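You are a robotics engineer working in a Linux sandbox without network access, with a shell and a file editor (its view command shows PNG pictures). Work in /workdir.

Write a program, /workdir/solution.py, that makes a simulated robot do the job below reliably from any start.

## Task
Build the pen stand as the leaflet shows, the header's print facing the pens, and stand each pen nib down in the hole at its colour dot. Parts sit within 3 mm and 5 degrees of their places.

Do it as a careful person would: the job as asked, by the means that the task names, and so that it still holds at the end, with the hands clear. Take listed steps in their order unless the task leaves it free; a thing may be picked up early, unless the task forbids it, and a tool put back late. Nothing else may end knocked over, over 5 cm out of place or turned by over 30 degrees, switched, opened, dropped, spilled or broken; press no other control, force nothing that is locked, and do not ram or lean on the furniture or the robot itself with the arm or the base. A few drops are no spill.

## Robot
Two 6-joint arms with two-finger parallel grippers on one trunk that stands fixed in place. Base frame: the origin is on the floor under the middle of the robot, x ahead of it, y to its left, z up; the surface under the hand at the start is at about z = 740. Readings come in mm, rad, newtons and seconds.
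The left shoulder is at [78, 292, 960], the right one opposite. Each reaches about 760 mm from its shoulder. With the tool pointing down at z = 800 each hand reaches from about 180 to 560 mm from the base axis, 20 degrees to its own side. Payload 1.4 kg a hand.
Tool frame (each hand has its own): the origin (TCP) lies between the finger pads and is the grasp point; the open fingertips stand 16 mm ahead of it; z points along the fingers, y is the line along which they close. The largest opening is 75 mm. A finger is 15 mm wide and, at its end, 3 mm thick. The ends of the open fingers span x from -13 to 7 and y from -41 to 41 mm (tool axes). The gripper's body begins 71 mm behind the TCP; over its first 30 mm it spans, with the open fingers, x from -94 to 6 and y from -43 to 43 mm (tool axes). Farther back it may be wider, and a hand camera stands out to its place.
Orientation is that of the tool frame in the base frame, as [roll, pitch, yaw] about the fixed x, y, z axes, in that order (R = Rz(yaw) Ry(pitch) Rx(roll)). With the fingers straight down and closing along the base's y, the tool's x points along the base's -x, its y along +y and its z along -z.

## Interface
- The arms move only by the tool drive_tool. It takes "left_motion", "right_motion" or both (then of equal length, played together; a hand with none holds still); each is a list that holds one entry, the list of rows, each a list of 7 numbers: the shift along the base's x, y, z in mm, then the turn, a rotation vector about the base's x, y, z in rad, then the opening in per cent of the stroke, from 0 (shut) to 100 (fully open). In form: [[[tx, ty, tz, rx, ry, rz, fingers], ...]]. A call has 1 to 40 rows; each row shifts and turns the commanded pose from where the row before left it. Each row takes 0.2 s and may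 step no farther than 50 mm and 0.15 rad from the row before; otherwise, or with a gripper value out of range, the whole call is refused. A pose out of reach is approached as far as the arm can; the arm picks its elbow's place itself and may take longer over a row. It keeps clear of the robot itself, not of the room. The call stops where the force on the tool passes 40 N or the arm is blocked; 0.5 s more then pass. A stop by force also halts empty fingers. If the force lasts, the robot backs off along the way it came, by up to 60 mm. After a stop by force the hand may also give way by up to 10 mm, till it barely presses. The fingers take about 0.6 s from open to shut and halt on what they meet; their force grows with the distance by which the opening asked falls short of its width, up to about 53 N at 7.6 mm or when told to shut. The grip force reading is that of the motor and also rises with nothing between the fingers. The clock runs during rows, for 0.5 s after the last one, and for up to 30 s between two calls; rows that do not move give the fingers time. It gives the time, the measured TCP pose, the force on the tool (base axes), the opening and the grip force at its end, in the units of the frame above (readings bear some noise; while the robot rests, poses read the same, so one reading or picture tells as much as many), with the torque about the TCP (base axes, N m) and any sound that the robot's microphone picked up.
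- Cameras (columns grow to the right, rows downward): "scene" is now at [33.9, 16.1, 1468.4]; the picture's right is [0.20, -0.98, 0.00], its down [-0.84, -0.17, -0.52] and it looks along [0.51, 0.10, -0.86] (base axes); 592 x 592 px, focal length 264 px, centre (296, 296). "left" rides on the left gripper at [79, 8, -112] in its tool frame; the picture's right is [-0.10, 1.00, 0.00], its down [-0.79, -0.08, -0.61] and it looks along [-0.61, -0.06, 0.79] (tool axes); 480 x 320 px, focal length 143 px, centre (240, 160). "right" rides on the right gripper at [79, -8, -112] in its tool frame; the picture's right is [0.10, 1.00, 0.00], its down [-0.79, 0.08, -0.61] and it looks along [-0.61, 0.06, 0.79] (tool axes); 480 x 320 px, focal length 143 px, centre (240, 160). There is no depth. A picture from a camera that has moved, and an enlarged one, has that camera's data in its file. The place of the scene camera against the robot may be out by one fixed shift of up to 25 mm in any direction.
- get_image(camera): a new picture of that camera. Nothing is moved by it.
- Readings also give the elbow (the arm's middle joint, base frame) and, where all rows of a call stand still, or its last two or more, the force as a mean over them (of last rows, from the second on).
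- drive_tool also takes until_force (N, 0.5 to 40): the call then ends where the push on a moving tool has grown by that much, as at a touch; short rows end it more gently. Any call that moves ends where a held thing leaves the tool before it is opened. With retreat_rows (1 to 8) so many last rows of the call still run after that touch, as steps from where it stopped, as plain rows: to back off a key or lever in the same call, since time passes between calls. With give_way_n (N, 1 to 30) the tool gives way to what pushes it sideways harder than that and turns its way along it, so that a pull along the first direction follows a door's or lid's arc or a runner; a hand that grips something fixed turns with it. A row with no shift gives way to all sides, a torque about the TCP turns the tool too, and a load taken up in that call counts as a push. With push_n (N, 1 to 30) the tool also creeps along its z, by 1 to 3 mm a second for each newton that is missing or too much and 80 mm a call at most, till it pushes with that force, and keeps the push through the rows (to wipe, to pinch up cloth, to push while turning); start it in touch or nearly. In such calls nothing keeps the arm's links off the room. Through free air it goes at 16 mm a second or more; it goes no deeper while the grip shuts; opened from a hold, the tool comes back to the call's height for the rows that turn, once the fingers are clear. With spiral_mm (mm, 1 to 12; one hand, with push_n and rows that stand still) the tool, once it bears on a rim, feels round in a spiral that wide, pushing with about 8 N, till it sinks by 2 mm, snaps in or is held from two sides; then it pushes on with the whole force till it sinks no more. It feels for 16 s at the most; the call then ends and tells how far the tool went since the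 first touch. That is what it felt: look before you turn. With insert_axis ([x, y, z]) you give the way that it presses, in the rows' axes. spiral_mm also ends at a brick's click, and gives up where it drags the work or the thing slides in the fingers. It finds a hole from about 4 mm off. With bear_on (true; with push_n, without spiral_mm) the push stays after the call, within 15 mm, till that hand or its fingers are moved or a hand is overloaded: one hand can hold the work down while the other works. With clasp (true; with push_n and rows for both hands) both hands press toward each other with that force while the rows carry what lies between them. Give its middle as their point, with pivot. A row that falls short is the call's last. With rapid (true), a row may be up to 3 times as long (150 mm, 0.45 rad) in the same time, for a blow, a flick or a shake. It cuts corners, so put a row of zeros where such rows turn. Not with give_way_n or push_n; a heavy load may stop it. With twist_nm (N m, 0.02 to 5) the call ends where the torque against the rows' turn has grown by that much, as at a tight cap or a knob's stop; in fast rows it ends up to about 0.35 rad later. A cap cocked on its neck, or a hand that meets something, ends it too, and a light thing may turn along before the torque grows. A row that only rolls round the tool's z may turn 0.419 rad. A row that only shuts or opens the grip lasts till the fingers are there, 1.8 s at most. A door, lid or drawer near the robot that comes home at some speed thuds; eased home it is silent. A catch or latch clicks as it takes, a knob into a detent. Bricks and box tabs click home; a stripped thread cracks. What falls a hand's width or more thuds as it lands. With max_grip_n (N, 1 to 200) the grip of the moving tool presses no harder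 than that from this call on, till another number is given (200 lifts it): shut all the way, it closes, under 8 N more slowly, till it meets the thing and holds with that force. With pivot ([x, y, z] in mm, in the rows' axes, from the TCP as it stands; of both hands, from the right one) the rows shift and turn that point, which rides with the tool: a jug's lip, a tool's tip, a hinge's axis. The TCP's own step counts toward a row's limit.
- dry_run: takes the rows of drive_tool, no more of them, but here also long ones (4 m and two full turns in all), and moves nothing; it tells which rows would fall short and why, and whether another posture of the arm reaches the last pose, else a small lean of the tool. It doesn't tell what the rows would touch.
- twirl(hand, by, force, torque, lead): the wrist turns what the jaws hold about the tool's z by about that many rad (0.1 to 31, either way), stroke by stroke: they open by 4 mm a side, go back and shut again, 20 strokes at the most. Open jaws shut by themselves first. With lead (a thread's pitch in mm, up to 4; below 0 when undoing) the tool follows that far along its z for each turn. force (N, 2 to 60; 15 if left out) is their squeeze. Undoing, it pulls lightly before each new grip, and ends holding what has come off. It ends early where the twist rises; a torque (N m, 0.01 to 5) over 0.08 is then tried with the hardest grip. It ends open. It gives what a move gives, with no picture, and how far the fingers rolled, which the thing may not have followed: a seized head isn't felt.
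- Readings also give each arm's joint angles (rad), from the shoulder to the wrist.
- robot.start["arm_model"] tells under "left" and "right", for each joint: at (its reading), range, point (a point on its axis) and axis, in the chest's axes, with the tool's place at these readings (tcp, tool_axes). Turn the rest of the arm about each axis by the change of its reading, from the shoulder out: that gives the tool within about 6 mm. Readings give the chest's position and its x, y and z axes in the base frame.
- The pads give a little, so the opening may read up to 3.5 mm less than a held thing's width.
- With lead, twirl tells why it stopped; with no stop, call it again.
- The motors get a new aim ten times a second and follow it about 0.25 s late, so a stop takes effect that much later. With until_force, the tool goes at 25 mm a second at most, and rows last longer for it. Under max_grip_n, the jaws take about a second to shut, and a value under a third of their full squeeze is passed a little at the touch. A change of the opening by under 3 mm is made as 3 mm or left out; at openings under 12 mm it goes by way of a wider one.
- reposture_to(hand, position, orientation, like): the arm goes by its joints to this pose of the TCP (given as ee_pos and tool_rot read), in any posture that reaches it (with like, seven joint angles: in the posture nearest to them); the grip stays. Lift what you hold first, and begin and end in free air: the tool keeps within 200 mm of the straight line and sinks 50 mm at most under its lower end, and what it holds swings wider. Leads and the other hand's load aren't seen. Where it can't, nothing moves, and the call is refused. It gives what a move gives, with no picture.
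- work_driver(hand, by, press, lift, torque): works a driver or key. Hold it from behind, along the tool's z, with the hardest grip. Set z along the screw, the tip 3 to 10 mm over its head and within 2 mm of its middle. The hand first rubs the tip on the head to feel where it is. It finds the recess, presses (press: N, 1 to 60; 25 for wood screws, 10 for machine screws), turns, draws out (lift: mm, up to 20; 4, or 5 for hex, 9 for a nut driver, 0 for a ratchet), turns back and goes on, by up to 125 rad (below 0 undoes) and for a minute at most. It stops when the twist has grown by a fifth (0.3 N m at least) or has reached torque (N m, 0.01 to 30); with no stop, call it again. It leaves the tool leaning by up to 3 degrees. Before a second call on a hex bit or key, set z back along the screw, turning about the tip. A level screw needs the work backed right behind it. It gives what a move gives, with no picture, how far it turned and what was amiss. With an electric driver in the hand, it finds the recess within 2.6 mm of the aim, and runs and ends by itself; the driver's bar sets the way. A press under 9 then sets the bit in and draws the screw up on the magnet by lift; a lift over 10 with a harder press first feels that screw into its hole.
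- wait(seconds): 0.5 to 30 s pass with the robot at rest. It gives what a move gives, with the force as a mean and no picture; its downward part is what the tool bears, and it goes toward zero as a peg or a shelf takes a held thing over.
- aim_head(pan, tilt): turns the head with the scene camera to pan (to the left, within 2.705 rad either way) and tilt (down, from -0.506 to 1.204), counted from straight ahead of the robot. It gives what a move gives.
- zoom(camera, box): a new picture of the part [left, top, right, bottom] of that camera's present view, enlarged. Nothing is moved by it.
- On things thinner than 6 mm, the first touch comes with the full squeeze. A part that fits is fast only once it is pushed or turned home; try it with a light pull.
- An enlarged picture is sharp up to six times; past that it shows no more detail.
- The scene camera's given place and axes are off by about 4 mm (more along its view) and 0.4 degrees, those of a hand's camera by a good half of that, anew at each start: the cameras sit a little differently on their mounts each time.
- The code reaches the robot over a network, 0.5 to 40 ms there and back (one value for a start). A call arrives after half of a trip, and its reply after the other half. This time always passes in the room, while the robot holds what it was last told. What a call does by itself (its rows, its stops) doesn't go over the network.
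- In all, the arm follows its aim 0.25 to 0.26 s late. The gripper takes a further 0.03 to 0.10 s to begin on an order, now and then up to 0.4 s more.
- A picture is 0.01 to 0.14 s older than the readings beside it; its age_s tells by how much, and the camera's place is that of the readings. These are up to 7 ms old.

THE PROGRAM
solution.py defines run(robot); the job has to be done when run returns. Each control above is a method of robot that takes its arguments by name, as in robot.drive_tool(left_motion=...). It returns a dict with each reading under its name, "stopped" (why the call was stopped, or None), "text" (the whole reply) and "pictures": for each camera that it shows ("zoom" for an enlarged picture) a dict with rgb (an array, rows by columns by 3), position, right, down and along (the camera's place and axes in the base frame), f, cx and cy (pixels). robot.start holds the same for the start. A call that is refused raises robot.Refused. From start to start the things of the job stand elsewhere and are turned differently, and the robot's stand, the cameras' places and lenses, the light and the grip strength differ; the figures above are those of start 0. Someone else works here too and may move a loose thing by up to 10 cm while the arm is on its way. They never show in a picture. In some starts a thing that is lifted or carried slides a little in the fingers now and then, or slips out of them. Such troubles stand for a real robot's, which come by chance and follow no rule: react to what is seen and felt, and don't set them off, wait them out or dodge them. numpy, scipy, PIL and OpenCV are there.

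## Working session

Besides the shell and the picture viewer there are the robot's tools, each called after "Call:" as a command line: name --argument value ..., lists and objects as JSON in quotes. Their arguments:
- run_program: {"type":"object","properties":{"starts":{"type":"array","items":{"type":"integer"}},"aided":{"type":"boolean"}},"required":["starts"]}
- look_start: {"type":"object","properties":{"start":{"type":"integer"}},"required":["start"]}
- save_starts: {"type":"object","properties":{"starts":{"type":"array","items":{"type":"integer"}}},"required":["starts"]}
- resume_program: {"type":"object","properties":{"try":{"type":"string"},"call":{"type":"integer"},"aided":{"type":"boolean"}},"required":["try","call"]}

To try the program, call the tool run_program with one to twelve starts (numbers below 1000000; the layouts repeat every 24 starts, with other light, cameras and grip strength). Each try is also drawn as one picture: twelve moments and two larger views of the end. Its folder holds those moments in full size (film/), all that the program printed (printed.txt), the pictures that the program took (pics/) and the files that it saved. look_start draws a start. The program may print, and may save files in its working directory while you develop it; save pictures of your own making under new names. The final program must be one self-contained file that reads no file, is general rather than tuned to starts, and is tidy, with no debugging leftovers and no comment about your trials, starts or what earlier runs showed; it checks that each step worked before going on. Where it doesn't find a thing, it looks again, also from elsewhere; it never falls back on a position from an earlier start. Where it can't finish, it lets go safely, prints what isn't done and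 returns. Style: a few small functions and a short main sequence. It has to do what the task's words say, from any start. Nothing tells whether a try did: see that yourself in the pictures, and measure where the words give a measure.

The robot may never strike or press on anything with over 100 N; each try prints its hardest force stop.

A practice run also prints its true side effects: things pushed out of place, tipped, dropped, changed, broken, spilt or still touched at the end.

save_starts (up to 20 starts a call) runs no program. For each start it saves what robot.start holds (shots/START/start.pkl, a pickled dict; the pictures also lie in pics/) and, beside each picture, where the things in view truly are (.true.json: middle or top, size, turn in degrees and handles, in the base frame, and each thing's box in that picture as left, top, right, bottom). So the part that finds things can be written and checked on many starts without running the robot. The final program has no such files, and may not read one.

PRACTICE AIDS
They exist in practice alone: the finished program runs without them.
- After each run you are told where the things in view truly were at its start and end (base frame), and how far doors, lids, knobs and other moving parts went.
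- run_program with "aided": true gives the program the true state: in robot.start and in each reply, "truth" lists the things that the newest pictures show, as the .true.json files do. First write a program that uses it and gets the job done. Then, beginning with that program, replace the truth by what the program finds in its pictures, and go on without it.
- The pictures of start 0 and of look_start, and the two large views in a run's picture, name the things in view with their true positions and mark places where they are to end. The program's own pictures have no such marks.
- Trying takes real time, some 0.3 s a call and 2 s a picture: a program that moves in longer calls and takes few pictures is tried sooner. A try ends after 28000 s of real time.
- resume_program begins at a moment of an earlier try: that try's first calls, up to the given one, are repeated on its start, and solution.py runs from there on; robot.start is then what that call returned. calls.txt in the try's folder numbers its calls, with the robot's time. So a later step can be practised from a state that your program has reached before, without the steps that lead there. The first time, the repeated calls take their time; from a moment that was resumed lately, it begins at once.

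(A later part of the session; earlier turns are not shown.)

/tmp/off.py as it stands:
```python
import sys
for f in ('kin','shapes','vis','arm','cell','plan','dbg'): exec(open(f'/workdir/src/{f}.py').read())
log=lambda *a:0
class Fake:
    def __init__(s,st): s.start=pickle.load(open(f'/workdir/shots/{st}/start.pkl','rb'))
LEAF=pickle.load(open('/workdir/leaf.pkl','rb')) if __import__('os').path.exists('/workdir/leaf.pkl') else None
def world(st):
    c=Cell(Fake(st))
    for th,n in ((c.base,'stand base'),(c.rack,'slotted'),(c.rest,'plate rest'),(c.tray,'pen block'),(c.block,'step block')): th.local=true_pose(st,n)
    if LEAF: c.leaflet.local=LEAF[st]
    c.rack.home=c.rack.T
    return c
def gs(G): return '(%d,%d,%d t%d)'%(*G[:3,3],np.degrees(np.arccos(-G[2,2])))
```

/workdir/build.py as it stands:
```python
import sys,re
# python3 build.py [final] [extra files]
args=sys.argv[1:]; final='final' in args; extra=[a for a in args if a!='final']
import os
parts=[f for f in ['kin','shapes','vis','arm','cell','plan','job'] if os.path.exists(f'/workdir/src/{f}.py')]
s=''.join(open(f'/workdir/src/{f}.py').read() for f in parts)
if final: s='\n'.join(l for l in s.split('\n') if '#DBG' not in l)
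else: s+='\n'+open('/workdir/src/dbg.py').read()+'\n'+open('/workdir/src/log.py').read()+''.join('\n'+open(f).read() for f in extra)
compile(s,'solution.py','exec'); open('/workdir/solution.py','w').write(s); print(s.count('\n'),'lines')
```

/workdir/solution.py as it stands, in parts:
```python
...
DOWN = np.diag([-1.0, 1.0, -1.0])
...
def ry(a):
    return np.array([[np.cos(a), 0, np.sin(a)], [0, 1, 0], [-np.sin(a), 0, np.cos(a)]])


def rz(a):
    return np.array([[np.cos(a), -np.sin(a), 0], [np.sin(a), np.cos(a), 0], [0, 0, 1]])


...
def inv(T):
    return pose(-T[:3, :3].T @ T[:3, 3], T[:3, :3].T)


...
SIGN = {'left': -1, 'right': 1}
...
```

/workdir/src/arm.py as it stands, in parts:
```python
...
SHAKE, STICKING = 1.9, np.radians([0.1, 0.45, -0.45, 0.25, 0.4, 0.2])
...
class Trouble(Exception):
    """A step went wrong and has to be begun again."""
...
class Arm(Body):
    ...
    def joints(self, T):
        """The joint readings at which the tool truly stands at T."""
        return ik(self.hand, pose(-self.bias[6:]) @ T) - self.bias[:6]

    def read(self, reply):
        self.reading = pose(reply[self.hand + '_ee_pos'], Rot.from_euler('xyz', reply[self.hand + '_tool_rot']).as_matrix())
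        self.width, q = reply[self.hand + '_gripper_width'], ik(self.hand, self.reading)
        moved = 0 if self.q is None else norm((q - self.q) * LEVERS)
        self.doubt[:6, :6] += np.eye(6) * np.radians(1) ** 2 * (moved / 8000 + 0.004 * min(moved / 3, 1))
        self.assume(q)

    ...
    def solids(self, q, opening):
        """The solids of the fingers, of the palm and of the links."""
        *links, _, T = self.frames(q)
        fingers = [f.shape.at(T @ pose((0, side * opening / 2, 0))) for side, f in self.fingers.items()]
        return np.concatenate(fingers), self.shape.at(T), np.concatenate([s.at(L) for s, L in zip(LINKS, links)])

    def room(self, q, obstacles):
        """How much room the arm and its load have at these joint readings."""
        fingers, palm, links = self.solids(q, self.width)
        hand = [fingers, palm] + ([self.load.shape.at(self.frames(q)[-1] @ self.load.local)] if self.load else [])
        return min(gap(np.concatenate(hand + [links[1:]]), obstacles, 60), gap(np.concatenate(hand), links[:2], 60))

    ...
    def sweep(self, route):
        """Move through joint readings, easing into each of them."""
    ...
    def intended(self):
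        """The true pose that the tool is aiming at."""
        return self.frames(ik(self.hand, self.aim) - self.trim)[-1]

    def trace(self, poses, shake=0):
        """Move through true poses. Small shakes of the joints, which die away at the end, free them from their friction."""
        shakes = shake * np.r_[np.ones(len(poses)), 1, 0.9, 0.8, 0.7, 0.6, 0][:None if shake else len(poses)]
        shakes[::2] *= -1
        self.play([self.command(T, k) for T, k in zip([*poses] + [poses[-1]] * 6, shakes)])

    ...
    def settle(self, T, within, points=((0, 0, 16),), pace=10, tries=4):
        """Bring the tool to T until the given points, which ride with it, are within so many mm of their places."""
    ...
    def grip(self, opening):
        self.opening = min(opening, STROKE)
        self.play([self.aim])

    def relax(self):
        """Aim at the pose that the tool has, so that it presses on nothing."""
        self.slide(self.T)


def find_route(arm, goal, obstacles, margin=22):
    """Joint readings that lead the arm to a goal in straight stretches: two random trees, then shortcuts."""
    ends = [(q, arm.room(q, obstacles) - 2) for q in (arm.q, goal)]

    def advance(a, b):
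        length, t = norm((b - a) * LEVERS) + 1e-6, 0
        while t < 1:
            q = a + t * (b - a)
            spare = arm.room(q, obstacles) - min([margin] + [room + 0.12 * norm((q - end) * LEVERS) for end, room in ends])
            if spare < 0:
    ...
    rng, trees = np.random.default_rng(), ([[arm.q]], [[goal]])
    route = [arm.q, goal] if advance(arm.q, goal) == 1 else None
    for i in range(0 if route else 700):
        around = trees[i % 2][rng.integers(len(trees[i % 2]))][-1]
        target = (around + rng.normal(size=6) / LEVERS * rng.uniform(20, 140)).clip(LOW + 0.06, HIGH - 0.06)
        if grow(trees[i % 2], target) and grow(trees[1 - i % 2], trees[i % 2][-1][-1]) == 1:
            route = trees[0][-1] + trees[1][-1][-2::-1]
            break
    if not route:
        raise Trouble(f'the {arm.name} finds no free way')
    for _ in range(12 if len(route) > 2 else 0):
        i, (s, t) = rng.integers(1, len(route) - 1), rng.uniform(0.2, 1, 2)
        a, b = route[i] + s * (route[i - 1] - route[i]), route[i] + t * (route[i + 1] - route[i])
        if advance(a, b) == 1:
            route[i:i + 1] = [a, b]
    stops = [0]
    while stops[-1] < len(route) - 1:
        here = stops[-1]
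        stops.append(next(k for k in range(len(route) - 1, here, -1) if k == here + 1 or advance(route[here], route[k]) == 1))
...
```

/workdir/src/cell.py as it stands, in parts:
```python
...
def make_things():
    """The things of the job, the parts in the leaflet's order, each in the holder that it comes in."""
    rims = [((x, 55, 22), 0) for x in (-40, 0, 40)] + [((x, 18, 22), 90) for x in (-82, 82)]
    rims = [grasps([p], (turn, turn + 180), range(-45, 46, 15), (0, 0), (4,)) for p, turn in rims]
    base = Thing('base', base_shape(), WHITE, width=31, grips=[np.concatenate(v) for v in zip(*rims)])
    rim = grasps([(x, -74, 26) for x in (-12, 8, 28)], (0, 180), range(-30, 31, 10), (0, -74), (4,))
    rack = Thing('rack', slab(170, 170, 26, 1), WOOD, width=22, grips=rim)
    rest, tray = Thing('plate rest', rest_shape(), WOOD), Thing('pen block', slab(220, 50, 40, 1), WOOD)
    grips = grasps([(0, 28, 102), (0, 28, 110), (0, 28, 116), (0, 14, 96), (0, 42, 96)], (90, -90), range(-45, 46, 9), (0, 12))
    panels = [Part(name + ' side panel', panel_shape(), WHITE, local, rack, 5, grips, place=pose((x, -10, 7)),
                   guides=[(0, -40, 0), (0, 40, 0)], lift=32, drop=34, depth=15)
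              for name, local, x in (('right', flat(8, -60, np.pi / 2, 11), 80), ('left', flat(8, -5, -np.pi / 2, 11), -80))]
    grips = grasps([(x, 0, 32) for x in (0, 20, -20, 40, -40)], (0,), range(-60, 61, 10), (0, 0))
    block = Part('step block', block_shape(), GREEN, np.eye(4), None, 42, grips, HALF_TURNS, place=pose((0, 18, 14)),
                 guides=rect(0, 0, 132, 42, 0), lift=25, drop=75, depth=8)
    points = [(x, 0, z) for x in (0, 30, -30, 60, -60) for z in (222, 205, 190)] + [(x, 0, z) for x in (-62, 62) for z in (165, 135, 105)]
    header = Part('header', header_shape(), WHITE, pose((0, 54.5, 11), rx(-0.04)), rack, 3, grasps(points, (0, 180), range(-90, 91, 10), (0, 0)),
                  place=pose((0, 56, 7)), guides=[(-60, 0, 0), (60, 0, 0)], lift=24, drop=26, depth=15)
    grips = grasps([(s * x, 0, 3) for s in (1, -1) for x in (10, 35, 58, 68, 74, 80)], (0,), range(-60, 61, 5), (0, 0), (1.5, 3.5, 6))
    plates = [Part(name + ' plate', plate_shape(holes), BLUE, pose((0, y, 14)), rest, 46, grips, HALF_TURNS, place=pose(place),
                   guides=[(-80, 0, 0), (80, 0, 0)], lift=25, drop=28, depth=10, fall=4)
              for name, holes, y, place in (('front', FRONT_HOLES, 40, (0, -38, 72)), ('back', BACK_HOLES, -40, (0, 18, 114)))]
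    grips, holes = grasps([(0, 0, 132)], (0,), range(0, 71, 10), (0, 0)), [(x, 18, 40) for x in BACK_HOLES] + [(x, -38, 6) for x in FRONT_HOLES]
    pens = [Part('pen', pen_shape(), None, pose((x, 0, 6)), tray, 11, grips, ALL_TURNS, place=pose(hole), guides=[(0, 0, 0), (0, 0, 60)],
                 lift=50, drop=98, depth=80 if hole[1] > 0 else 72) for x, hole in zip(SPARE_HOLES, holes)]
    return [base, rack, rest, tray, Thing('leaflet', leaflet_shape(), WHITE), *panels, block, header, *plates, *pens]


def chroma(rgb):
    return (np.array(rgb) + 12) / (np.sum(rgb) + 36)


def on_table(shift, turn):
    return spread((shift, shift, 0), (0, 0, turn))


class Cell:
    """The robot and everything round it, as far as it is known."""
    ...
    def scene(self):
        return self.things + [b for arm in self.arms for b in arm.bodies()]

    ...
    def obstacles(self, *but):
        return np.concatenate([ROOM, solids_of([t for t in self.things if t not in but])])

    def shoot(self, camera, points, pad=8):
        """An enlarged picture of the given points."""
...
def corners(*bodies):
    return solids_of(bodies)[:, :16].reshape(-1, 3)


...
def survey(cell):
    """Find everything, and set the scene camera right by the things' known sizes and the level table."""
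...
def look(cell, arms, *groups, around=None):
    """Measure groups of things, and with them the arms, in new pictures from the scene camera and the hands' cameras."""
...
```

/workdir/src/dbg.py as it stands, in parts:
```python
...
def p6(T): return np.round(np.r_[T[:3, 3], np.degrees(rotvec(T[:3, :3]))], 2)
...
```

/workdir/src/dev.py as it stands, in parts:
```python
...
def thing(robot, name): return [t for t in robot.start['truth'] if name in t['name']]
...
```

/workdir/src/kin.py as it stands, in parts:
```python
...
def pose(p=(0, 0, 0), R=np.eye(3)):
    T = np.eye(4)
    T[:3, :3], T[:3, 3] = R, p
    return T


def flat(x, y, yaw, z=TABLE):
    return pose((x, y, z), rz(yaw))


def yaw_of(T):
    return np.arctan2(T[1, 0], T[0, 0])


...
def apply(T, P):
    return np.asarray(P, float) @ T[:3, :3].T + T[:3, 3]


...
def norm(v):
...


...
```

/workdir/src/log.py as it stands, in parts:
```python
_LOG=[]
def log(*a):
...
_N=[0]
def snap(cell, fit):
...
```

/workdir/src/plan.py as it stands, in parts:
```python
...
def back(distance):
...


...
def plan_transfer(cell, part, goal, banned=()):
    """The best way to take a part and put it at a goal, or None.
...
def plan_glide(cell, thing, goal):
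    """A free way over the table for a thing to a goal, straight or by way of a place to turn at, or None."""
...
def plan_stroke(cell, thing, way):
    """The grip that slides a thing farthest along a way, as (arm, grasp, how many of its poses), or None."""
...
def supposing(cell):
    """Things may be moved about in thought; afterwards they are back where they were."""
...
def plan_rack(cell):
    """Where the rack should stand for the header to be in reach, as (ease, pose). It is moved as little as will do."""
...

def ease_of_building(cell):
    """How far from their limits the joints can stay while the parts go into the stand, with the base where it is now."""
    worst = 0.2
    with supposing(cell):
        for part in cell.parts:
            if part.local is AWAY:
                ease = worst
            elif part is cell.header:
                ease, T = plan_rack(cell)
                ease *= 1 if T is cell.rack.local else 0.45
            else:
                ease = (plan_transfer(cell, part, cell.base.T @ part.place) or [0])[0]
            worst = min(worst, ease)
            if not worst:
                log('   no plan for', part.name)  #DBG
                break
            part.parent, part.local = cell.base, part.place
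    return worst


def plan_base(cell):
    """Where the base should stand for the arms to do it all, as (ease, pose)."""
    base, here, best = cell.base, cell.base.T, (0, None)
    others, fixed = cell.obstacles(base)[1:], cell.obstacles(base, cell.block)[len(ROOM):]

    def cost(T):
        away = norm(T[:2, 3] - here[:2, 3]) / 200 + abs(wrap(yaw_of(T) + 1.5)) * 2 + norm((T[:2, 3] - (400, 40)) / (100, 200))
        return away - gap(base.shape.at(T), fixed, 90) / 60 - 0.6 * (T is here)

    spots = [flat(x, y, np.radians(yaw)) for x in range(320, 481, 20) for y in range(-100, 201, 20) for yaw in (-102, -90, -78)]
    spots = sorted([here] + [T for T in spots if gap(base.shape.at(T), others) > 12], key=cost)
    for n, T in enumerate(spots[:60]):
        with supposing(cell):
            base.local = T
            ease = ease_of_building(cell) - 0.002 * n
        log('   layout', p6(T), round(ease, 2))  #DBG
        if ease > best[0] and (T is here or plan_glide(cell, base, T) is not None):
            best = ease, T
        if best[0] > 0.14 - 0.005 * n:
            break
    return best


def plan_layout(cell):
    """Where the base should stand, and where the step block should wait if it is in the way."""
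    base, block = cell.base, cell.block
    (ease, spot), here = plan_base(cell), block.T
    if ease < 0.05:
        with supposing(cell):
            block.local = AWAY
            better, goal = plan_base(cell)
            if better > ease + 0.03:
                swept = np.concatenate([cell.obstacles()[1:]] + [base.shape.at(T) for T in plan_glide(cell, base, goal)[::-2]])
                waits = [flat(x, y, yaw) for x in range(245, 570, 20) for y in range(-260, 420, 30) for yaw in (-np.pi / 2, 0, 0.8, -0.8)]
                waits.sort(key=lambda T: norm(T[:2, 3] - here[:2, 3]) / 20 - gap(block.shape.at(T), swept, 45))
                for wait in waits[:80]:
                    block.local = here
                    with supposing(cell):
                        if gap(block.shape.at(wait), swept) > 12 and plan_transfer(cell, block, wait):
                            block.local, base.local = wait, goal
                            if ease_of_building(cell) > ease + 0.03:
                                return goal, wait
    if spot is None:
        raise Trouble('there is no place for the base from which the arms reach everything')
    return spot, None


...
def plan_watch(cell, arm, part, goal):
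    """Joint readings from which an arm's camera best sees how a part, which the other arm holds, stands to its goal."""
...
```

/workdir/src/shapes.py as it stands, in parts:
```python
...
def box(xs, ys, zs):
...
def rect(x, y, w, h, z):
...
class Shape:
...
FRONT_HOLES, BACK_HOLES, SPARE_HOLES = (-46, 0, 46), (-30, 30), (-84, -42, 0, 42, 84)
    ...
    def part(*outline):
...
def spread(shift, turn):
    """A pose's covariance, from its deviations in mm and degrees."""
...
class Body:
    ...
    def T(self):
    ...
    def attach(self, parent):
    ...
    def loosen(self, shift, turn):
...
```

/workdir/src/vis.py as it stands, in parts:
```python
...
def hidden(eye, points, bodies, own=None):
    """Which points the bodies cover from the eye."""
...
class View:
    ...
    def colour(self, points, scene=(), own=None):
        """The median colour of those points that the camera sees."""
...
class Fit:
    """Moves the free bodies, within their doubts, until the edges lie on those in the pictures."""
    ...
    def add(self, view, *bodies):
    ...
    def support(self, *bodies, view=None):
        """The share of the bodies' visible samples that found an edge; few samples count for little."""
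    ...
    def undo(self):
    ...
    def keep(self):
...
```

```bash
cd /workdir; python3 - <<'E'
s=open('src/plan.py').read()
s=s.replace("for yaw in (-102, -90, -78)]","for yaw in range(-102, -65, 9)]")
s=s.replace("""    for n, T in enumerate(spots[:60]):
        with supposing(cell):
            base.local = T
            ease = ease_of_building(cell) - 0.002 * n
        log('   layout', p6(T), round(ease, 2))  #DBG
        if ease > best[0] and (T is here or plan_glide(cell, base, T) is not None):
            best = ease, T
        if best[0] > 0.14 - 0.005 * n:
            break
""","""    for n, T in enumerate(spots[:300]):
        with supposing(cell):
            base.local = T
            ease = ease_of_building(cell, best[0] + 0.01)
        log('   layout', p6(T), round(ease, 2))  #DBG
        if ease and (T is here or plan_glide(cell, base, T) is not None):
            best = ease, T
        if best[0] > max(0.15 - 0.002 * n, 0.03):
            break
""")
s=s.replace('''def ease_of_building(cell):
    """How far from their limits the joints can stay while the parts go into the stand, with the base where it is now."""''','''def ease_of_building(cell, least):
    """How far from their limits the joints can stay while the parts go into the stand; nought if that is too little."""''')
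s=s.replace("""            if not worst:
                log('   no plan for', part.name)  #DBG
                break
""","""            if worst < least:
                log('   no plan for', part.name)  #DBG
                return 0
""")
s=s.replace("if ease_of_building(cell) > ease + 0.03:","if ease_of_building(cell, ease + 0.03):")
s=s.replace("""                for wait in waits[:80]:
""","""                waits = [T for T in waits if not hidden(cell.eye.T[:3, 3], apply(T, block.guides), cell.things).any()]
                for wait in waits[:60]:
""")
open('src/plan.py','w').write(s)
E
(timeout 550 python3 /tmp/p1.py $(seq 0 11) > /tmp/o1 2>&1 &  timeout 550 python3 /tmp/p1.py $(seq 12 23) > /tmp/o2 2>&1; wait); cat /tmp/o1 /tmp/o2 | sed -E 's/\)[0-9]+\/[0-9]+/)/g'
```

```text
0 [452. 101. -83.] [452. 101. -83.] 30 str 0 12.0s  l50(14,96 t18) l20(28,116 t0) l49(0,32 t19) RACK(0,-19,l) r20(60,222 t80) r52(-14,12 t25) r11(84,14 t19) r36 r30 r50 r34 r54
1 [458.  37. -44.] [400.  20. -84.] 2 str 1 1.0s  l39(14,96 t18) l27(28,116 t0) l70(0,32 t19) r32(60,190 t70) r26(10,13 t0) r25(76,14 t35) r29 r82 r29 r34 r42
2 [ 412.   -5. -180.] [440.  40. -84.] 1 str 1 0.6s  l24(14,96 t18) l42(28,116 t8) l61(0,32 t19) r31(60,222 t70) r66(4,14 t25) r21(84,16 t19) r53 r40 r54 r28 r29
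3 [496.  68. 180.] [440.  40. -84.] 3 str 1 0.9s  l14(14,96 t18) l44(28,110 t8) l61(0,32 t19) l17(-62,135 t29) r27(4,14 t25) r25(87,15 t29) r53 r63 r48 r27 r29
4 [504. -13.  77.] [460.  80. -84.] 39 str 2 1.4s  l 7(28,102 t18) l40(28,110 t8) l58(0,32 t19) l15(-62,135 t29) r49(5,12 t25) r18(88,14 t35) r47 r41 r59 r45 r23
5 [487. -47. -70.] [340. -80. -84.] 95 str 1 2.6s WAIT[305. 100.   0.] l 9(42,96 t18) l23(14,96 t0) l64(20,32 t19) l24(0,205 t29) r42(10,13 t0) r37(82,15 t10) r89 r78 r46 r46 r46
6 [290. 200.   1.] [380. 140. -75.] 27 str 1 12.1s WAIT[505. 310. -90.] l31(14,96 t0) l41(28,116 t0) l39(0,32 t19) RACK(0,-19,l) r22(62,165 t70) l64(-13,12 t19) r16(88,14 t35) l68 r55 r68 r51 r28
7 [462.  41.  82.] [420.  20. -84.] 21 str 2 1.2s  l21(14,96 t18) l24(28,110 t8) r49(0,32 t19) RACK(0,19,l) l24(0,222 t59) r31(8,17 t4) r24(80,16 t25) r53 r85 r29 r31 r32
8 [508.  53.  70.] [400.  60. -84.] 1 str 1 0.7s  l30(14,96 t8) l31(28,116 t0) l26(0,32 t19) r18(60,190 t80) r25(9,12 t4) r19(89,14 t40) r63 r82 r37 r29 r42
9 [ 506.   41. -116.] [480.  80. -84.] 37 str 1 6.9s  l29(14,96 t26) l37(28,110 t8) l36(-20,32 t10) RACK(0,19,l) l17(-62,135 t29) r30(4,14 t25) r17(81,15 t29) r33 r31 r34 r29 r54
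10 [ 418.   -4. -158.] [420.   0. -84.] 1 str 1 0.5s  l37(14,96 t26) l41(28,116 t8) l62(0,32 t19) r29(0,222 t59) r27(10,13 t0) r25(83,15 t14) r36 r55 r28 r27 r43
11 [366.  75. -21.] [400. 100. -75.] 19 str 1 4.3s  l36(14,96 t8) l38(28,116 t0) l44(0,32 t29) RACK(0,-19,l) r35(30,205 t70) l27(-13,12 t19) r24(76,14 t35) r29 r52 r43 r57 r28
12 [ 501.  -52. -115.] [480. -60. -84.] 1 str 1 0.5s  r48(14,96 t45) l47(14,96 t18) r15(-40,32 t0) l37(0,222 t59) r29(34,12 t4) r25(84,14 t19) r77 r77 r35 r42 r46
13 [ 451.  -35. -169.] [420. -20. -75.] 15 str 1 0.6s  l12(14,96 t18) l31(14,96 t0) r48(0,32 t19) l24(0,205 t40) r28(10,12 t4) r27(82,15 t10) r57 r50 r38 r44 r65
14 [422. -42. 159.] [420. -40. -84.] 1 str 1 0.5s  l22(14,96 t36) l36(28,110 t8) l55(0,32 t19) r32(30,205 t59) r37(10,13 t0) r32(82,15 t10) r69 r41 r35 r29 r25
15 [468.  96. -25.] [400. 120. -75.] 29 str 1 9.4s  l41(14,96 t8) l30(28,116 t0) l80(0,32 t19) RACK(0,-19,l) r32(60,222 t70) l44(-13,12 t19) r21(82,14 t35) r59 r52 r25 r57 r30
16 [ 453.  -60. -103.] [420. -40. -84.] 2 str 1 0.8s  r41(14,96 t45) l39(28,102 t8) l47(0,32 t19) l16(0,205 t40) r37(10,13 t0) r32(82,15 t10) r81 r64 r45 r48 r25
17 [441. -82. 164.] [ 420. -100.  -84.] 1 str 1 0.6s  r31(14,96 t18) l43(28,110 t18) r39(0,32 t19) r27(-30,222 t59) r41(10,12 t4) r37(82,15 t10) r41 r56 r23 r24 r25
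18 [ 476.  100. -179.] [460. 120. -84.] 43 str 1 8.7s  l25(14,96 t8) l25(28,110 t8) l60(0,32 t19) RACK(-28,-19,l) r16(62,165 t90) r30(-14,12 t25) r 6(84,14 t19) r27 r58 r31 r49 r38
19 [461.   9.  97.] [460.  40. -84.] 50 str 2 10.9s  l31(14,96 t26) l24(28,110 t8) r34(0,32 t29) RACK(-28,19,l) l11(-62,135 t29) r60(3,16 t25) r25(76,14 t35) r39 r27 r44 r63 r36
20 [440.  89. 175.] [440.  80. -84.] 5 str 1 1.6s  l20(14,96 t8) l27(28,102 t0) l64(0,32 t19) l23(-62,135 t29) r48(6,12 t19) r14(86,16 t25) r58 r36 r25 r57 r32
21 [ 493.   47. -169.] [440.   0. -84.] 3 str 1 1.2s  l45(14,96 t36) l36(28,116 t8) l55(0,32 t19) r39(30,205 t59) r21(10,13 t0) r24(82,15 t10) r71 r84 r28 r37 r45
22 [431.  92. -79.] [420.  80. -84.] 26 str 1 3.5s  l29(14,96 t8) l30(28,110 t0) r27(-20,32 t19) RACK(0,19,l) l22(-62,135 t29) r58(-13,12 t19) r12(86,16 t25) r37 r72 r40 r38 r28
23 [489.  49. -78.] [460.  60. -84.] 41 str 1 7.2s  l26(14,96 t26) l31(28,110 t8) l56(0,32 t19) RACK(0,19,l) l15(-62,135 t29) r57(4,14 t25) r23(88,14 t35) r38 r38 r28 r39 r26
```

```bash
cd /workdir; cat > src/job.py <<'E'


# ---------------------------------------------------------------- moving and measuring

def posture(arm, x, y, z, yaw, tilt):
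    """Joint readings for a pose that is given for the left side."""
    side = -SIGN[arm.hand]
    return arm.joints(pose((x, side * y, z), rz(side * yaw) @ ry(-tilt) @ DOWN))


def go(cell, arm, q, margin=22, polite=False):
    """Take an arm to joint readings by a free way. The other arm makes room if it has to."""
    other = cell.other(arm)
    beside = np.concatenate(other.solids(other.q, other.width))
    route = arm.room(q, beside) > 25 and find_route(arm, q, np.concatenate([cell.obstacles(arm.load), beside]), margin)
    if route:
        return arm.sweep(route)
    if polite:
        raise Trouble(f'the {arm.name} finds no free way')
    park(cell, other)
    go(cell, arm, q, margin, polite=True)


def park(cell, arm):
    """Take an arm out of the scene camera's view of the table."""
    go(cell, arm, posture(arm, 170, 480, 1010, 0.87, 0), 30, polite=True)


def calibrate(cell, arm):
    """Find how a hand's camera sits against the fingers, and how far the arm's readings are out."""
    go(cell, arm, posture(arm, 290, 200, 1060, -0.2, 0.25), 45)
    fingers = list(arm.fingers.values())
    view = cell.shoot(arm.camera, np.vstack([apply(f.T, f.shape.samples[:, :3]) for f in fingers]))
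    fit = Fit([arm.camera], []).add(view, *fingers)
    snap(cell, fit); log('mount', p6(inv(arm.mount) @ arm.camera.local))  #DBG
    fit.keep()
    things = [t for t in cell.things if t is not cell.block]
    view = cell.shoot(arm.camera, corners(*things))
    fit = Fit([arm], cell.scene()).add(view, *things)
    snap(cell, fit)  #DBG
    if fit.support(*things) < 0.35:
        fit.undo()
        raise Trouble(f'the camera of the {arm.name} does not show the table as expected')
    fit.keep()
    log('bias', arm.hand, np.degrees(arm.bias[:6]), arm.bias[6:])  #DBG


def measure(cell, arms, *groups, around=None):
    """Look at groups of things, and make sure that the first of each is about where it is thought to be."""
    for group in groups:
        held = group[0].parent in cell.arms
        group[0].loosen(*((0.4, 0.4) if held else (0.5, (0.05, 0.05, 0.2))))
    fit = look(cell, arms, *groups, around=around)
    for group in groups:
        if fit.support(group[0]) < 0.3:
            fit.undo()
            raise Trouble(f'the {group[0].name} is not where it was')
    fit.keep()


def offset(A, B, points):
    """How far the points lie apart in two poses, sideways and in height."""
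    d = apply(A, points) - apply(B, points)
    return norm(d[:, :2]).max(), np.abs(d[:, 2]).max()


def lower(arm, T):
    """Lower the tool to T; where it meets a rim it feels round in growing circles. Tells whether it got there."""
    arm.slide(T, 3, SHAKE)
    for radius in (1.5, 3):
        log('    lower', p6(inv(T) @ arm.T), round(arm.T[2, 3] - T[2, 3], 1))  #DBG
        if arm.T[2, 3] - T[2, 3] > 2.7:
            arm.trace([pose(radius * rz(a)[0]) @ T for a in np.arange(14) * np.pi / 7] + [T], SHAKE)
    return arm.T[2, 3] - T[2, 3] <= 2.7


def take_hold(cell, arm, thing, grasp, opening):
    """Bring the open fingers round a thing, looking on the way, and shut them."""
    holder = cell.group(thing.parent or thing)
    arm.grip(opening)
    go(cell, arm, arm.joints(thing.T @ grasp @ back(BACK)))
    for distance in (14, 0):
        measure(cell, [arm], holder, around=apply(thing.T @ grasp, box(*[(-60, 60)] * 3).corners) if not distance else None)
        if distance:
            arm.settle(thing.T @ grasp @ back(distance), 2)
    if thing in cell.parts:
        arm.settle(thing.T @ grasp, 1.3, tries=3)
    else:
        arm.settle(thing.T @ grasp @ back(7), 0.8)
        if not lower(arm, up(-1) @ thing.T @ grasp):
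            raise Trouble(f'the fingers do not get round the rim of the {thing.name}')
    log('   at grasp', p6(inv(thing.T @ grasp) @ arm.T))  #DBG
    arm.grip(0)
    log('   width', thing.name, arm.width)  #DBG
    if not arm.holds(thing):
        raise Trouble(f'the fingers missed the {thing.name}')


def let_go(arm, opening):
    arm.relax()
    arm.grip(opening)
    arm.load = None
    arm.slide(arm.T @ back(BACK), 7, SHAKE)


# ---------------------------------------------------------------- the steps of the job

def slide(cell, thing, goal):
    """Pinch a thing's rim and slide it over the table, stroke by stroke."""
    marks = rect(0, 0, 150, 150, 0)
    for _ in range(5):
        if offset(thing.T, goal, marks)[0] < 6:
            return
        way = plan_glide(cell, thing, goal)
        stroke = way is not None and plan_stroke(cell, thing, way)
        if not stroke:
            break
        arm, grasp, n = stroke
        log('STROKE', thing.name, arm.hand, p6(grasp), n, len(way), p6(way[n - 1]))  #DBG
        take_hold(cell, arm, thing, grasp, thing.width + (WIDE if thing is cell.base else 5))
        arm.trace(way[:n] @ grasp, SHAKE)
        for attempt in range(3):
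            T = arm.T @ inv(grasp)
            thing.local, thing.doubt = flat(*T[:2, 3], yaw_of(T)), on_table(4, 3) + spread(0.5, 0.3)
            measure(cell, [arm], cell.group(thing))
            log('   slid', p6(inv(way[n - 1]) @ thing.T))  #DBG
            if attempt == 2 or n < len(way) or offset(thing.T, goal, marks)[0] < 3:
                break
            arm.slide(flat(*goal[:2, 3], yaw_of(goal)) @ inv(flat(*thing.T[:2, 3], yaw_of(thing.T))) @ arm.intended(), 4, SHAKE)
        let_go(arm, thing.width + (WIDE if thing is cell.base else 5))
        thing.local, thing.doubt = flat(*thing.T[:2, 3], yaw_of(thing.T)), on_table(2, 1)
        measure(cell, [arm], cell.group(thing))
    raise Trouble(f'the {thing.name} cannot be slid to where it is needed')


def pick(cell, part, goal):
    """Take a part out of its holder, with a grip that also suits its goal."""
    plan = plan_transfer(cell, part, goal)
    if not plan:
        raise Trouble(f'no hand can take the {part.name} to its place')
    arm = plan.arm
    log('PICK', part.name, arm.hand, round(plan.ease, 2), p6(plan.before), plan.openings)  #DBG
    take_hold(cell, arm, part, plan.before, plan.openings[0])
    part.parent, part.local, arm.load, arm.plan = arm, inv(plan.after), part, plan
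    part.doubt = spread(2, (2, 2, 0) if part in cell.pens else 2)
    arm.settle(up(part.lift) @ arm.T, 4, pace=5, tries=2)
    return arm


def watch(cell, arm, part, goal):
    """Put the idle hand's camera where it sees a part go in."""
    for q in plan_watch(cell, arm, part, goal):
        with contextlib.suppress(Trouble):
            return q is arm.q or go(cell, arm, q, polite=True)


def seat(cell, arm, part):
    """Bring a held part over its slots by sight and lower it into them."""
    def tool(height):
        return up(height) @ cell.base.T @ part.place @ inv(part.local)

    def check(height):
        measure(cell, cell.arms, cell.group(cell.base), [part])
        log('   part off', height, p6(inv(up(height) @ cell.base.T @ part.place) @ part.T), 'in hand', p6(part.local @ arm.plan.after))  #DBG
        return offset(part.T, up(height) @ cell.base.T @ part.place, part.guides)

    hover = part.depth + 4
    check(part.drop)
    for attempt in range(4):
        for n in range(4):
            arm.settle(tool(hover + 3 * (n == 0)), 1.2 if n == 0 else 0.6, apply(part.local, part.guides), pace=5, tries=3)
            if check(hover)[0] < 0.7 and n:
                break
        heights = np.linspace(part.depth - 5, part.fall - 2, 2 + part.depth // 30)
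        if all(lower(arm, tool(height)) for height in heights):
            aside, above = check(0)
            if aside < 2.5 and above < part.fall + 2:
                return
        arm.slide(tool(hover + 3), 4, SHAKE)
        part.loosen(2, (2, 2, 0) if part in cell.pens else 2)
        check(hover)
    raise Trouble(f'the {part.name} does not go in')


def insert(cell, part):
    """Put a part into the stand, and see that it sits there."""
    arm = pick(cell, part, cell.base.T @ part.place)
    measure(cell, [arm], [part])
    log('   in hand', p6(part.local @ arm.plan.after), arm.width)  #DBG
    go(cell, arm, arm.joints(up(part.drop) @ cell.base.T @ part.place @ inv(part.local)))
    watch(cell, cell.other(arm), part, cell.base.T @ part.place)
    part.loosen(1.5, (1.5, 1.5, 0) if part in cell.pens else 1.5)
    seat(cell, arm, part)
    part.attach(cell.base)
    let_go(arm, arm.plan.openings[1])
    part.local, part.doubt = part.place, spread((0.7, 0.7, 2), (1.5, 1.5, 0 if part in cell.pens else 0.5))
    measure(cell, cell.arms, cell.group(cell.base))
    log('SEATED', part.name, p6(inv(part.place) @ part.local))  #DBG
    if max(offset(part.local, part.place, part.guides)) > 2.7:
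        log('NOT HOME')  #DBG


def put_aside(cell, part, goal):
    """Set a part down on the table."""
    arm = pick(cell, part, goal)
    go(cell, arm, arm.joints(up(part.drop) @ goal @ inv(part.local)))
    measure(cell, [arm], [part])
    arm.settle(up(8) @ goal @ inv(part.local), 2)
    arm.slide(up(-2) @ goal @ inv(part.local), 3, SHAKE)
    part.parent, part.local, part.doubt = None, goal, on_table(3, 2)
    let_go(arm, arm.plan.openings[1])
    measure(cell, [arm], [part])


def match_pens(cell):
    """Give each pen the hole whose dot has its colour, and put the pens in the leaflet's order: the back row first."""
    for arm in cell.arms:
        park(cell, arm)
    spots = [(cell.header, (x, -1.5, 115), 5) for x in BACK_HOLES] + [(cell.base, (x, -70, 11), 3) for x in FRONT_HOLES]
    spots = [apply(thing.T, np.add(p, [r * np.array([np.cos(a), 0, np.sin(a)]) for a in range(12)])) for thing, p, r in spots]
    caps = [apply(pen.T, [(0, 0, z) for z in range(124, 143, 2)]) for pen in cell.pens]
    dots, tints = ([view.colour(points) for view in [cell.shoot(cell.eye, np.vstack(sets))] for points in sets] for sets in (spots, caps))
    log('dots', np.round(dots).tolist(), 'caps', np.round(tints).tolist())  #DBG
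    cost = norm(np.array([chroma(c) for c in dots])[:, None] - [chroma(c) for c in tints])
    order, holes = linear_sum_assignment(cost)[1], [(pen.place, pen.depth) for pen in cell.pens]
    log('order', order, cost.round(2).tolist())  #DBG
    cell.pens = [cell.pens[k] for k in order]
    for pen, (pen.place, pen.depth) in zip(cell.pens, holes):
        pass


def run(robot):
    cell = Cell(robot)
    for arm in cell.arms:
        park(cell, arm)
    survey(cell)
    for arm in cell.arms:
        calibrate(cell, arm)
    spot, wait = plan_layout(cell)
    if wait is not None:
        put_aside(cell, cell.block, wait)
    slide(cell, cell.base, spot)
    for part in cell.parts[:6]:
        if part is cell.header:
            slide(cell, cell.rack, plan_rack(cell)[1])
        insert(cell, part)
    match_pens(cell)
    for pen in cell.pens:
        insert(cell, pen)
    for arm in cell.arms:
        park(cell, arm)
E
python3 - <<'E'
s=open('/workdir/src/arm.py').read()
s=s.replace("""    if not route:
        raise Trouble(f'the {arm.name} finds no free way')
""","""    if not route:
        return None
""")
s=s.replace("two random trees, then shortcuts.","two random trees, then shortcuts. Or None.")
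s=s.replace('''    def relax(self):''','''    def holds(self, thing):
        return max(0.6, thing.width - 4.5) < self.width < thing.width + 3

    def relax(self):''')
open('/workdir/src/arm.py','w').write(s)
s=open('/workdir/src/cell.py').read()
s=s.replace("lift=50, drop=98, depth=80 if hole[1] > 0 else 72)","lift=50, drop=98, depth=80 if hole[1] > 0 else 72, fall=4)")
open('/workdir/src/cell.py','w').write(s)
E
python3 build.py
```

```text
1455 lines
```

Call:
run_program --starts '[1,12,16]'

```text
start 1: the program crashed; ended at 30 s after 15 calls; force stops 0; side effects: none; picture: runs/012_start1/film.png
truly, at the start (base frame, mm): pen stand base middle [458.0, 37.0, 751.0], turned -44.0 degrees; side panel middle [362.0, 300.0, 809.0], turned -9.0 degrees; side panel middle [416.0, 290.0, 809.0], turned 171.0 degrees; header board middle [482.0, 289.0, 871.0], turned -99.0 degrees; step block middle [287.0, -64.0, 763.0], turned 101.0 degrees; three-hole plate middle [385.0, -282.0, 757.0], turned -91.0 degrees; two-hole plate middle [305.0, -280.0, 757.0], turned -91.0 degrees; stick pen middle [562.0, -133.0, 820.0], turned -105.0 degrees; stick pen middle [551.0, -173.0, 820.0], turned -105.0 degrees; stick pen middle [541.0, -214.0, 820.0], turned -105.0 degrees; stick pen middle [530.0, -255.0, 820.0], turned -105.0 degrees; stick pen middle [519.0, -295.0, 820.0], turned -105.0 degrees; plate rest middle [345.0, -281.0, 747.0], turned -91.0 degrees; pen block middle [541.0, -212.0, 760.0], turned -105.0 degrees; slotted block middle [422.0, 298.0, 753.0], turned -99.0 degrees
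truly, at the end (base frame, mm): pen stand base middle [458.0, 37.0, 751.0], turned -44.0 degrees; side panel middle [362.0, 300.0, 809.0], turned -9.0 degrees; side panel middle [416.0, 290.0, 809.0], turned 171.0 degrees; header board middle [482.0, 289.0, 871.0], turned -99.0 degrees; step block middle [287.0, -64.0, 763.0], turned 101.0 degrees; three-hole plate middle [385.0, -282.0, 757.0], turned -91.0 degrees; two-hole plate middle [305.0, -280.0, 757.0], turned -91.0 degrees; stick pen middle [562.0, -133.0, 820.0], turned -105.0 degrees; stick pen middle [551.0, -173.0, 820.0], turned -105.0 degrees; stick pen middle [541.0, -214.0, 820.0], turned -105.0 degrees; stick pen middle [530.0, -255.0, 820.0], turned -105.0 degrees; stick pen middle [519.0, -295.0, 820.0], turned -105.0 degrees; plate rest middle [345.0, -281.0, 747.0], turned -91.0 degrees; slotted block middle [422.0, 298.0, 753.0], turned -99.0 degrees; pen block middle [541.0, -212.0, 760.0], turned -105.0 degrees
Traceback (most recent call last):
  File "solution.py", line 1401, in run
    calibrate(cell, arm)
    ~~~~~~~~~^^^^^^^^^^^
  File "solution.py", line 1206, in calibrate
    raise Trouble(f'the camera of the {arm.name} does not show the table as expected')
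<run_path>.Trouble: the camera of the right hand does not show the table as expected

start 12: the program crashed; ended at 30 s after 15 calls; force stops 0; side effects: none; picture: runs/012_start12/film.png
truly, at the start (base frame, mm): pen stand base middle [501.0, -52.0, 751.0], turned -115.0 degrees; side panel middle [353.0, 162.0, 809.0], turned 27.0 degrees; side panel middle [402.0, 186.0, 809.0], turned -153.0 degrees; header board middle [456.0, 224.0, 871.0], turned -63.0 degrees; step block middle [300.0, -44.0, 763.0], turned 156.0 degrees; three-hole plate middle [398.0, -330.0, 757.0], turned -87.0 degrees; two-hole plate middle [318.0, -335.0, 757.0], turned -87.0 degrees; stick pen middle [491.0, -305.0, 820.0], turned -88.0 degrees; stick pen middle [493.0, -347.0, 820.0], turned -88.0 degrees; stick pen middle [495.0, -389.0, 820.0], turned -88.0 degrees; stick pen middle [497.0, -431.0, 820.0], turned -88.0 degrees; stick pen middle [499.0, -473.0, 820.0], turned -88.0 degrees; slotted block middle [403.0, 196.0, 753.0], turned -63.0 degrees; plate rest middle [358.0, -333.0, 747.0], turned -87.0 degrees; pen block middle [495.0, -387.0, 760.0], turned -87.0 degrees
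truly, at the end (base frame, mm): pen stand base middle [501.0, -52.0, 751.0], turned -115.0 degrees; side panel middle [353.0, 162.0, 809.0], turned 27.0 degrees; side panel middle [402.0, 186.0, 809.0], turned -153.0 degrees; header board middle [456.0, 224.0, 871.0], turned -63.0 degrees; step block middle [300.0, -44.0, 763.0], turned 156.0 degrees; three-hole plate middle [398.0, -330.0, 757.0], turned -87.0 degrees; two-hole plate middle [318.0, -335.0, 757.0], turned -87.0 degrees; stick pen middle [491.0, -305.0, 820.0], turned -88.0 degrees; stick pen middle [493.0, -347.0, 820.0], turned -88.0 degrees; stick pen middle [495.0, -389.0, 820.0], turned -88.0 degrees; stick pen middle [497.0, -431.0, 820.0], turned -88.0 degrees; stick pen middle [499.0, -473.0, 820.0], turned -88.0 degrees; slotted block middle [403.0, 196.0, 753.0], turned -63.0 degrees; plate rest middle [358.0, -333.0, 747.0], turned -87.0 degrees; pen block middle [495.0, -387.0, 760.0], turned -87.0 degrees
Traceback (most recent call last):
  File "solution.py", line 1401, in run
    calibrate(cell, arm)
    ~~~~~~~~~^^^^^^^^^^^
  File "solution.py", line 1206, in calibrate
    raise Trouble(f'the camera of the {arm.name} does not show the table as expected')
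<run_path>.Trouble: the camera of the right hand does not show the table as expected

start 16: the program crashed; ended at 25 s after 12 calls; force stops 0; side effects: none; picture: runs/012_start16/film.png
truly, at the start (base frame, mm): pen stand base middle [453.0, -60.0, 751.0], turned -103.0 degrees; side panel middle [354.0, 207.0, 809.0], turned 13.0 degrees; side panel middle [408.0, 217.0, 809.0], turned -167.0 degrees; header board middle [469.0, 241.0, 871.0], turned -77.0 degrees; step block middle [268.0, -125.0, 763.0], turned 31.0 degrees; three-hole plate middle [339.0, -319.0, 757.0], turned -84.0 degrees; two-hole plate middle [259.0, -327.0, 757.0], turned -84.0 degrees; stick pen middle [461.0, -311.0, 820.0], turned -95.0 degrees; stick pen middle [457.0, -353.0, 820.0], turned -95.0 degrees; stick pen middle [453.0, -394.0, 820.0], turned -95.0 degrees; stick pen middle [449.0, -436.0, 820.0], turned -95.0 degrees; stick pen middle [445.0, -478.0, 820.0], turned -96.0 degrees; plate rest middle [299.0, -323.0, 747.0], turned -84.0 degrees; slotted block middle [411.0, 227.0, 753.0], turned -77.0 degrees; pen block middle [453.0, -393.0, 760.0], turned -95.0 degrees
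truly, at the end (base frame, mm): pen stand base middle [453.0, -60.0, 751.0], turned -103.0 degrees; side panel middle [354.0, 207.0, 809.0], turned 13.0 degrees; side panel middle [408.0, 217.0, 809.0], turned -167.0 degrees; header board middle [469.0, 241.0, 871.0], turned -77.0 degrees; step block middle [268.0, -125.0, 763.0], turned 31.0 degrees; three-hole plate middle [339.0, -319.0, 757.0], turned -84.0 degrees; two-hole plate middle [259.0, -327.0, 757.0], turned -84.0 degrees; stick pen middle [461.0, -311.0, 820.0], turned -95.0 degrees; stick pen middle [457.0, -353.0, 820.0], turned -95.0 degrees; stick pen middle [453.0, -394.0, 820.0], turned -95.0 degrees; stick pen middle [449.0, -436.0, 820.0], turned -95.0 degrees; stick pen middle [445.0, -478.0, 820.0], turned -96.0 degrees; plate rest middle [299.0, -323.0, 747.0], turned -84.0 degrees; slotted block middle [411.0, 227.0, 753.0], turned -77.0 degrees; pen block middle [453.0, -393.0, 760.0], turned -95.0 degrees
Traceback (most recent call last):
  File "solution.py", line 1401, in run
    calibrate(cell, arm)
    ~~~~~~~~~^^^^^^^^^^^
  File "solution.py", line 1206, in calibrate
    raise Trouble(f'the camera of the {arm.name} does not show the table as expected')
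<run_path>.Trouble: the camera of the left hand does not show the table as expected
```

```bash
cd /workdir; for s in 1 12 16; do cat runs/012_start$s/log.txt; done; cat > lk.py <<'E'
import sys,cv2,numpy as np
# lk.py run n1 n2 ... : stack look pictures
d='/workdir/runs/'+sys.argv[1]
ims=[cv2.imread(f'{d}/look{int(n):03d}.jpg') for n in sys.argv[2:]]
W=max(i.shape[1] for i in ims)
if W<=700:
    ims=[np.pad(i,((0,0),(0,W-i.shape[1]),(0,0))) for i in ims]+[np.zeros((400,W,3),np.uint8)]*(len(ims)%2)
    out=np.vstack([np.hstack(ims[k:k+2]) for k in range(0,len(ims),2)])
else: out=np.vstack([np.pad(i,((0,0),(0,W-i.shape[1]),(0,0))) for i in ims])
cv2.imwrite('/tmp/a.jpg',out,[cv2.IMWRITE_JPEG_QUALITY,92])
E
python3 lk.py 012_start1 1 2 3 4
```

```text
find base [0.97 0.97 0.97 0.78] [459.15  38.78 740.     0.    -0.   -44.34]
find base [0.96 0.72] [459.63  36.99 740.     0.     0.   -44.35]
find rack [0.92 0.88 0.53 0.48] [425.75 299.01 740.     0.     0.   -99.05]
find rack [0.84 0.3 ] [423.7  294.9  740.     0.     0.   -98.92]
find plate rest [0.72 0.68 0.45 0.41] [ 347.71 -279.08  740.      0.     -0.    -91.17]
find plate rest [0.75 0.72] [ 348.48 -279.4   740.      0.      0.    -91.23]
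find pen block [0.9  0.9  0.89 0.87] [ 539.57 -222.32  740.      0.      0.   -104.27]
find pen block [0.79 0.79] [ 537.83 -226.37  740.      0.     -0.     75.91]
find leaflet [0.75 0.74 0.59 0.5 ] [585.39  27.09 740.    -0.    -0.   -85.12]
find leaflet [0.66 0.17] [582.82  19.07 740.     0.    -0.   -84.22]
find step block [0.86 0.85 0.71 0.6 ] [288.41 -58.58 740.     0.    -0.   100.77]
find step block [0.82 0.82] [290.04 -60.26 740.     0.     0.   -79.14]
survey [  34.4     0.4  1456.76   -0.38   -0.02   -0.  ] [np.float64(0.97), np.float64(0.93), np.float64(0.51), np.float64(0.95), np.float64(0.0), np.float64(0.87), np.float64(0.89), np.float64(0.9), np.float64(0.92), np.float64(0.94), np.float64(0.94), np.float64(0.72), np.float64(0.77), np.float64(0.8), np.float64(0.73), np.float64(0.72)]
  look 1 :83 :81 z 1.9
mount [2.05 0.92 2.41 0.   0.06 0.07]
  look 2 base:95 rack:91 platerest:58 penblock:91 leaflet:36 rightside:78 leftsidep:89 header:89 frontplat:91 backplate:92 pen:88 pen:89 pen:81 pen:80 pen:28 z 1.4
bias left [ 0.36 -0.07 -0.07 -1.3   0.59 -2.94] [-2.53  0.31 -0.49]
  look 3 :83 :83 z 2.1
mount [ 0.51  2.75 -2.51 -0.04  0.03  0.03]
  look 4 base:0 rack:0 platerest:0 penblock:0 leaflet:0 rightside:0 leftsidep:0 header:0 frontplat:0 backplate:0 pen:0 pen:0 pen:0 pen:0 pen:0 z 0.0
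find base [0.93 0.93 0.73 0.48] [ 508.21  -38.76  740.      0.     -0.   -114.99]
find base [0.89 0.69] [ 504.83  -42.11  740.      0.     -0.   -114.75]
find rack [0.92 0.66 0.61 0.58] [409.84 206.59 740.     0.     0.   -62.31]
find rack [0.85 0.4 ] [406.74 205.36 740.     0.    -0.   -62.32]
find plate rest [0.77 0.73 0.65 0.63] [ 367.91 -319.44  740.      0.     -0.    -86.42]
find plate rest [0.75 0.71] [ 363.4  -322.84  740.      0.     -0.    -86.31]
find pen block [0.91 0.8  0.79 0.78] [ 493.26 -386.7   740.      0.      0.    -86.76]
find pen block [0.81 0.81] [ 493.22 -387.54  740.      0.     -0.     93.27]
find leaflet [0.74 0.74 0.68 0.68] [596.11 -53.23 740.     0.     0.   -91.63]
find leaflet [0.81 0.47] [602.31 -53.21 740.     0.     0.   -91.58]
find step block [0.92 0.92 0.7  0.54] [307.92 -31.11 740.     0.    -0.   -23.77]
find step block [0.88 0.87] [305.04 -35.44 740.    -0.    -0.   156.24]
survey [  31.9    -6.8  1459.49   -0.46    0.5    -0.  ] [np.float64(0.96), np.float64(0.94), np.float64(0.56), np.float64(0.93), np.float64(0.0), np.float64(0.87), np.float64(0.93), np.float64(0.9), np.float64(0.96), np.float64(0.94), np.float64(0.93), np.float64(0.82), np.float64(0.8), np.float64(0.77), np.float64(0.72), np.float64(0.78)]
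  look 1 :83 :83 z 2.0
mount [-2.11 -1.88  2.26 -0.02 -0.01  0.03]
  look 2 base:96 rack:81 platerest:75 penblock:93 leaflet:31 rightside:88 leftsidep:89 header:96 frontplat:94 backplate:94 pen:82 pen:83 pen:83 pen:86 pen:79 z 1.8
bias left [-0.14 -0.25 -0.18 -3.2  -0.84  0.63] [-11.93   9.35  -1.46]
  look 3 :67 :81 z 1.5
mount [-0.77  1.6  -3.06 -0.02  0.01  0.04]
  look 4 base:0 rack:0 platerest:0 penblock:0 leaflet:0 rightside:0 leftsidep:0 header:0 frontplat:0 backplate:0 pen:0 pen:0 pen:0 pen:0 pen:0 z 0.0
find base [0.98 0.73 0.52 0.51] [ 452.64  -56.48  740.      0.     -0.   -102.96]
find base [0.96 0.7 ] [ 452.78  -57.94  740.     -0.      0.   -102.91]
find rack [0.96 0.61 0.57 0.56] [411.03 227.78 740.     0.     0.   -77.13]
find rack [0.86 0.37] [410.68 228.11 740.     0.     0.   -77.18]
find plate rest [0.75 0.72 0.54 0.53] [ 297.56 -320.03  740.     -0.     -0.    -84.01]
find plate rest [0.74 0.7 ] [ 297.84 -319.73  740.     -0.     -0.    -84.05]
find pen block [0.94 0.94 0.71 0.68] [ 443.77 -399.9   740.      0.     -0.     84.98]
find pen block [0.84 0.84] [ 445.58 -401.09  740.      0.      0.    -94.98]
find leaflet [0.73 0.73 0.64 0.63] [ 580.1  -105.48  740.     -0.      0.   -102.21]
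find leaflet [0.78 0.44] [ 581.58 -113.05  740.      0.     -0.   -102.21]
find step block [0.88 0.88 0.64 0.63] [ 268.49 -123.58  740.     -0.     -0.   -149.01]
find step block [0.9 0.9] [ 267.89 -122.51  740.     -0.      0.     31.01]
survey [  40.2    -6.   1463.61    0.03   -0.04   -0.  ] [np.float64(0.97), np.float64(0.93), np.float64(0.55), np.float64(0.9), np.float64(0.0), np.float64(0.86), np.float64(0.92), np.float64(0.91), np.float64(0.97), np.float64(0.95), np.float64(0.95), np.float64(0.79), np.float64(0.78), np.float64(0.72), np.float64(0.74), np.float64(0.83)]
  look 1 :83 :83 z 1.8
mount [-1.41  1.99 -1.87 -0.01  0.01  0.05]
  look 2 base:0 rack:0 platerest:0 penblock:0 leaflet:0 rightside:0 leftsidep:0 header:0 frontplat:0 backplate:0 pen:0 pen:0 pen:0 pen:0 pen:0 z 0.0
```

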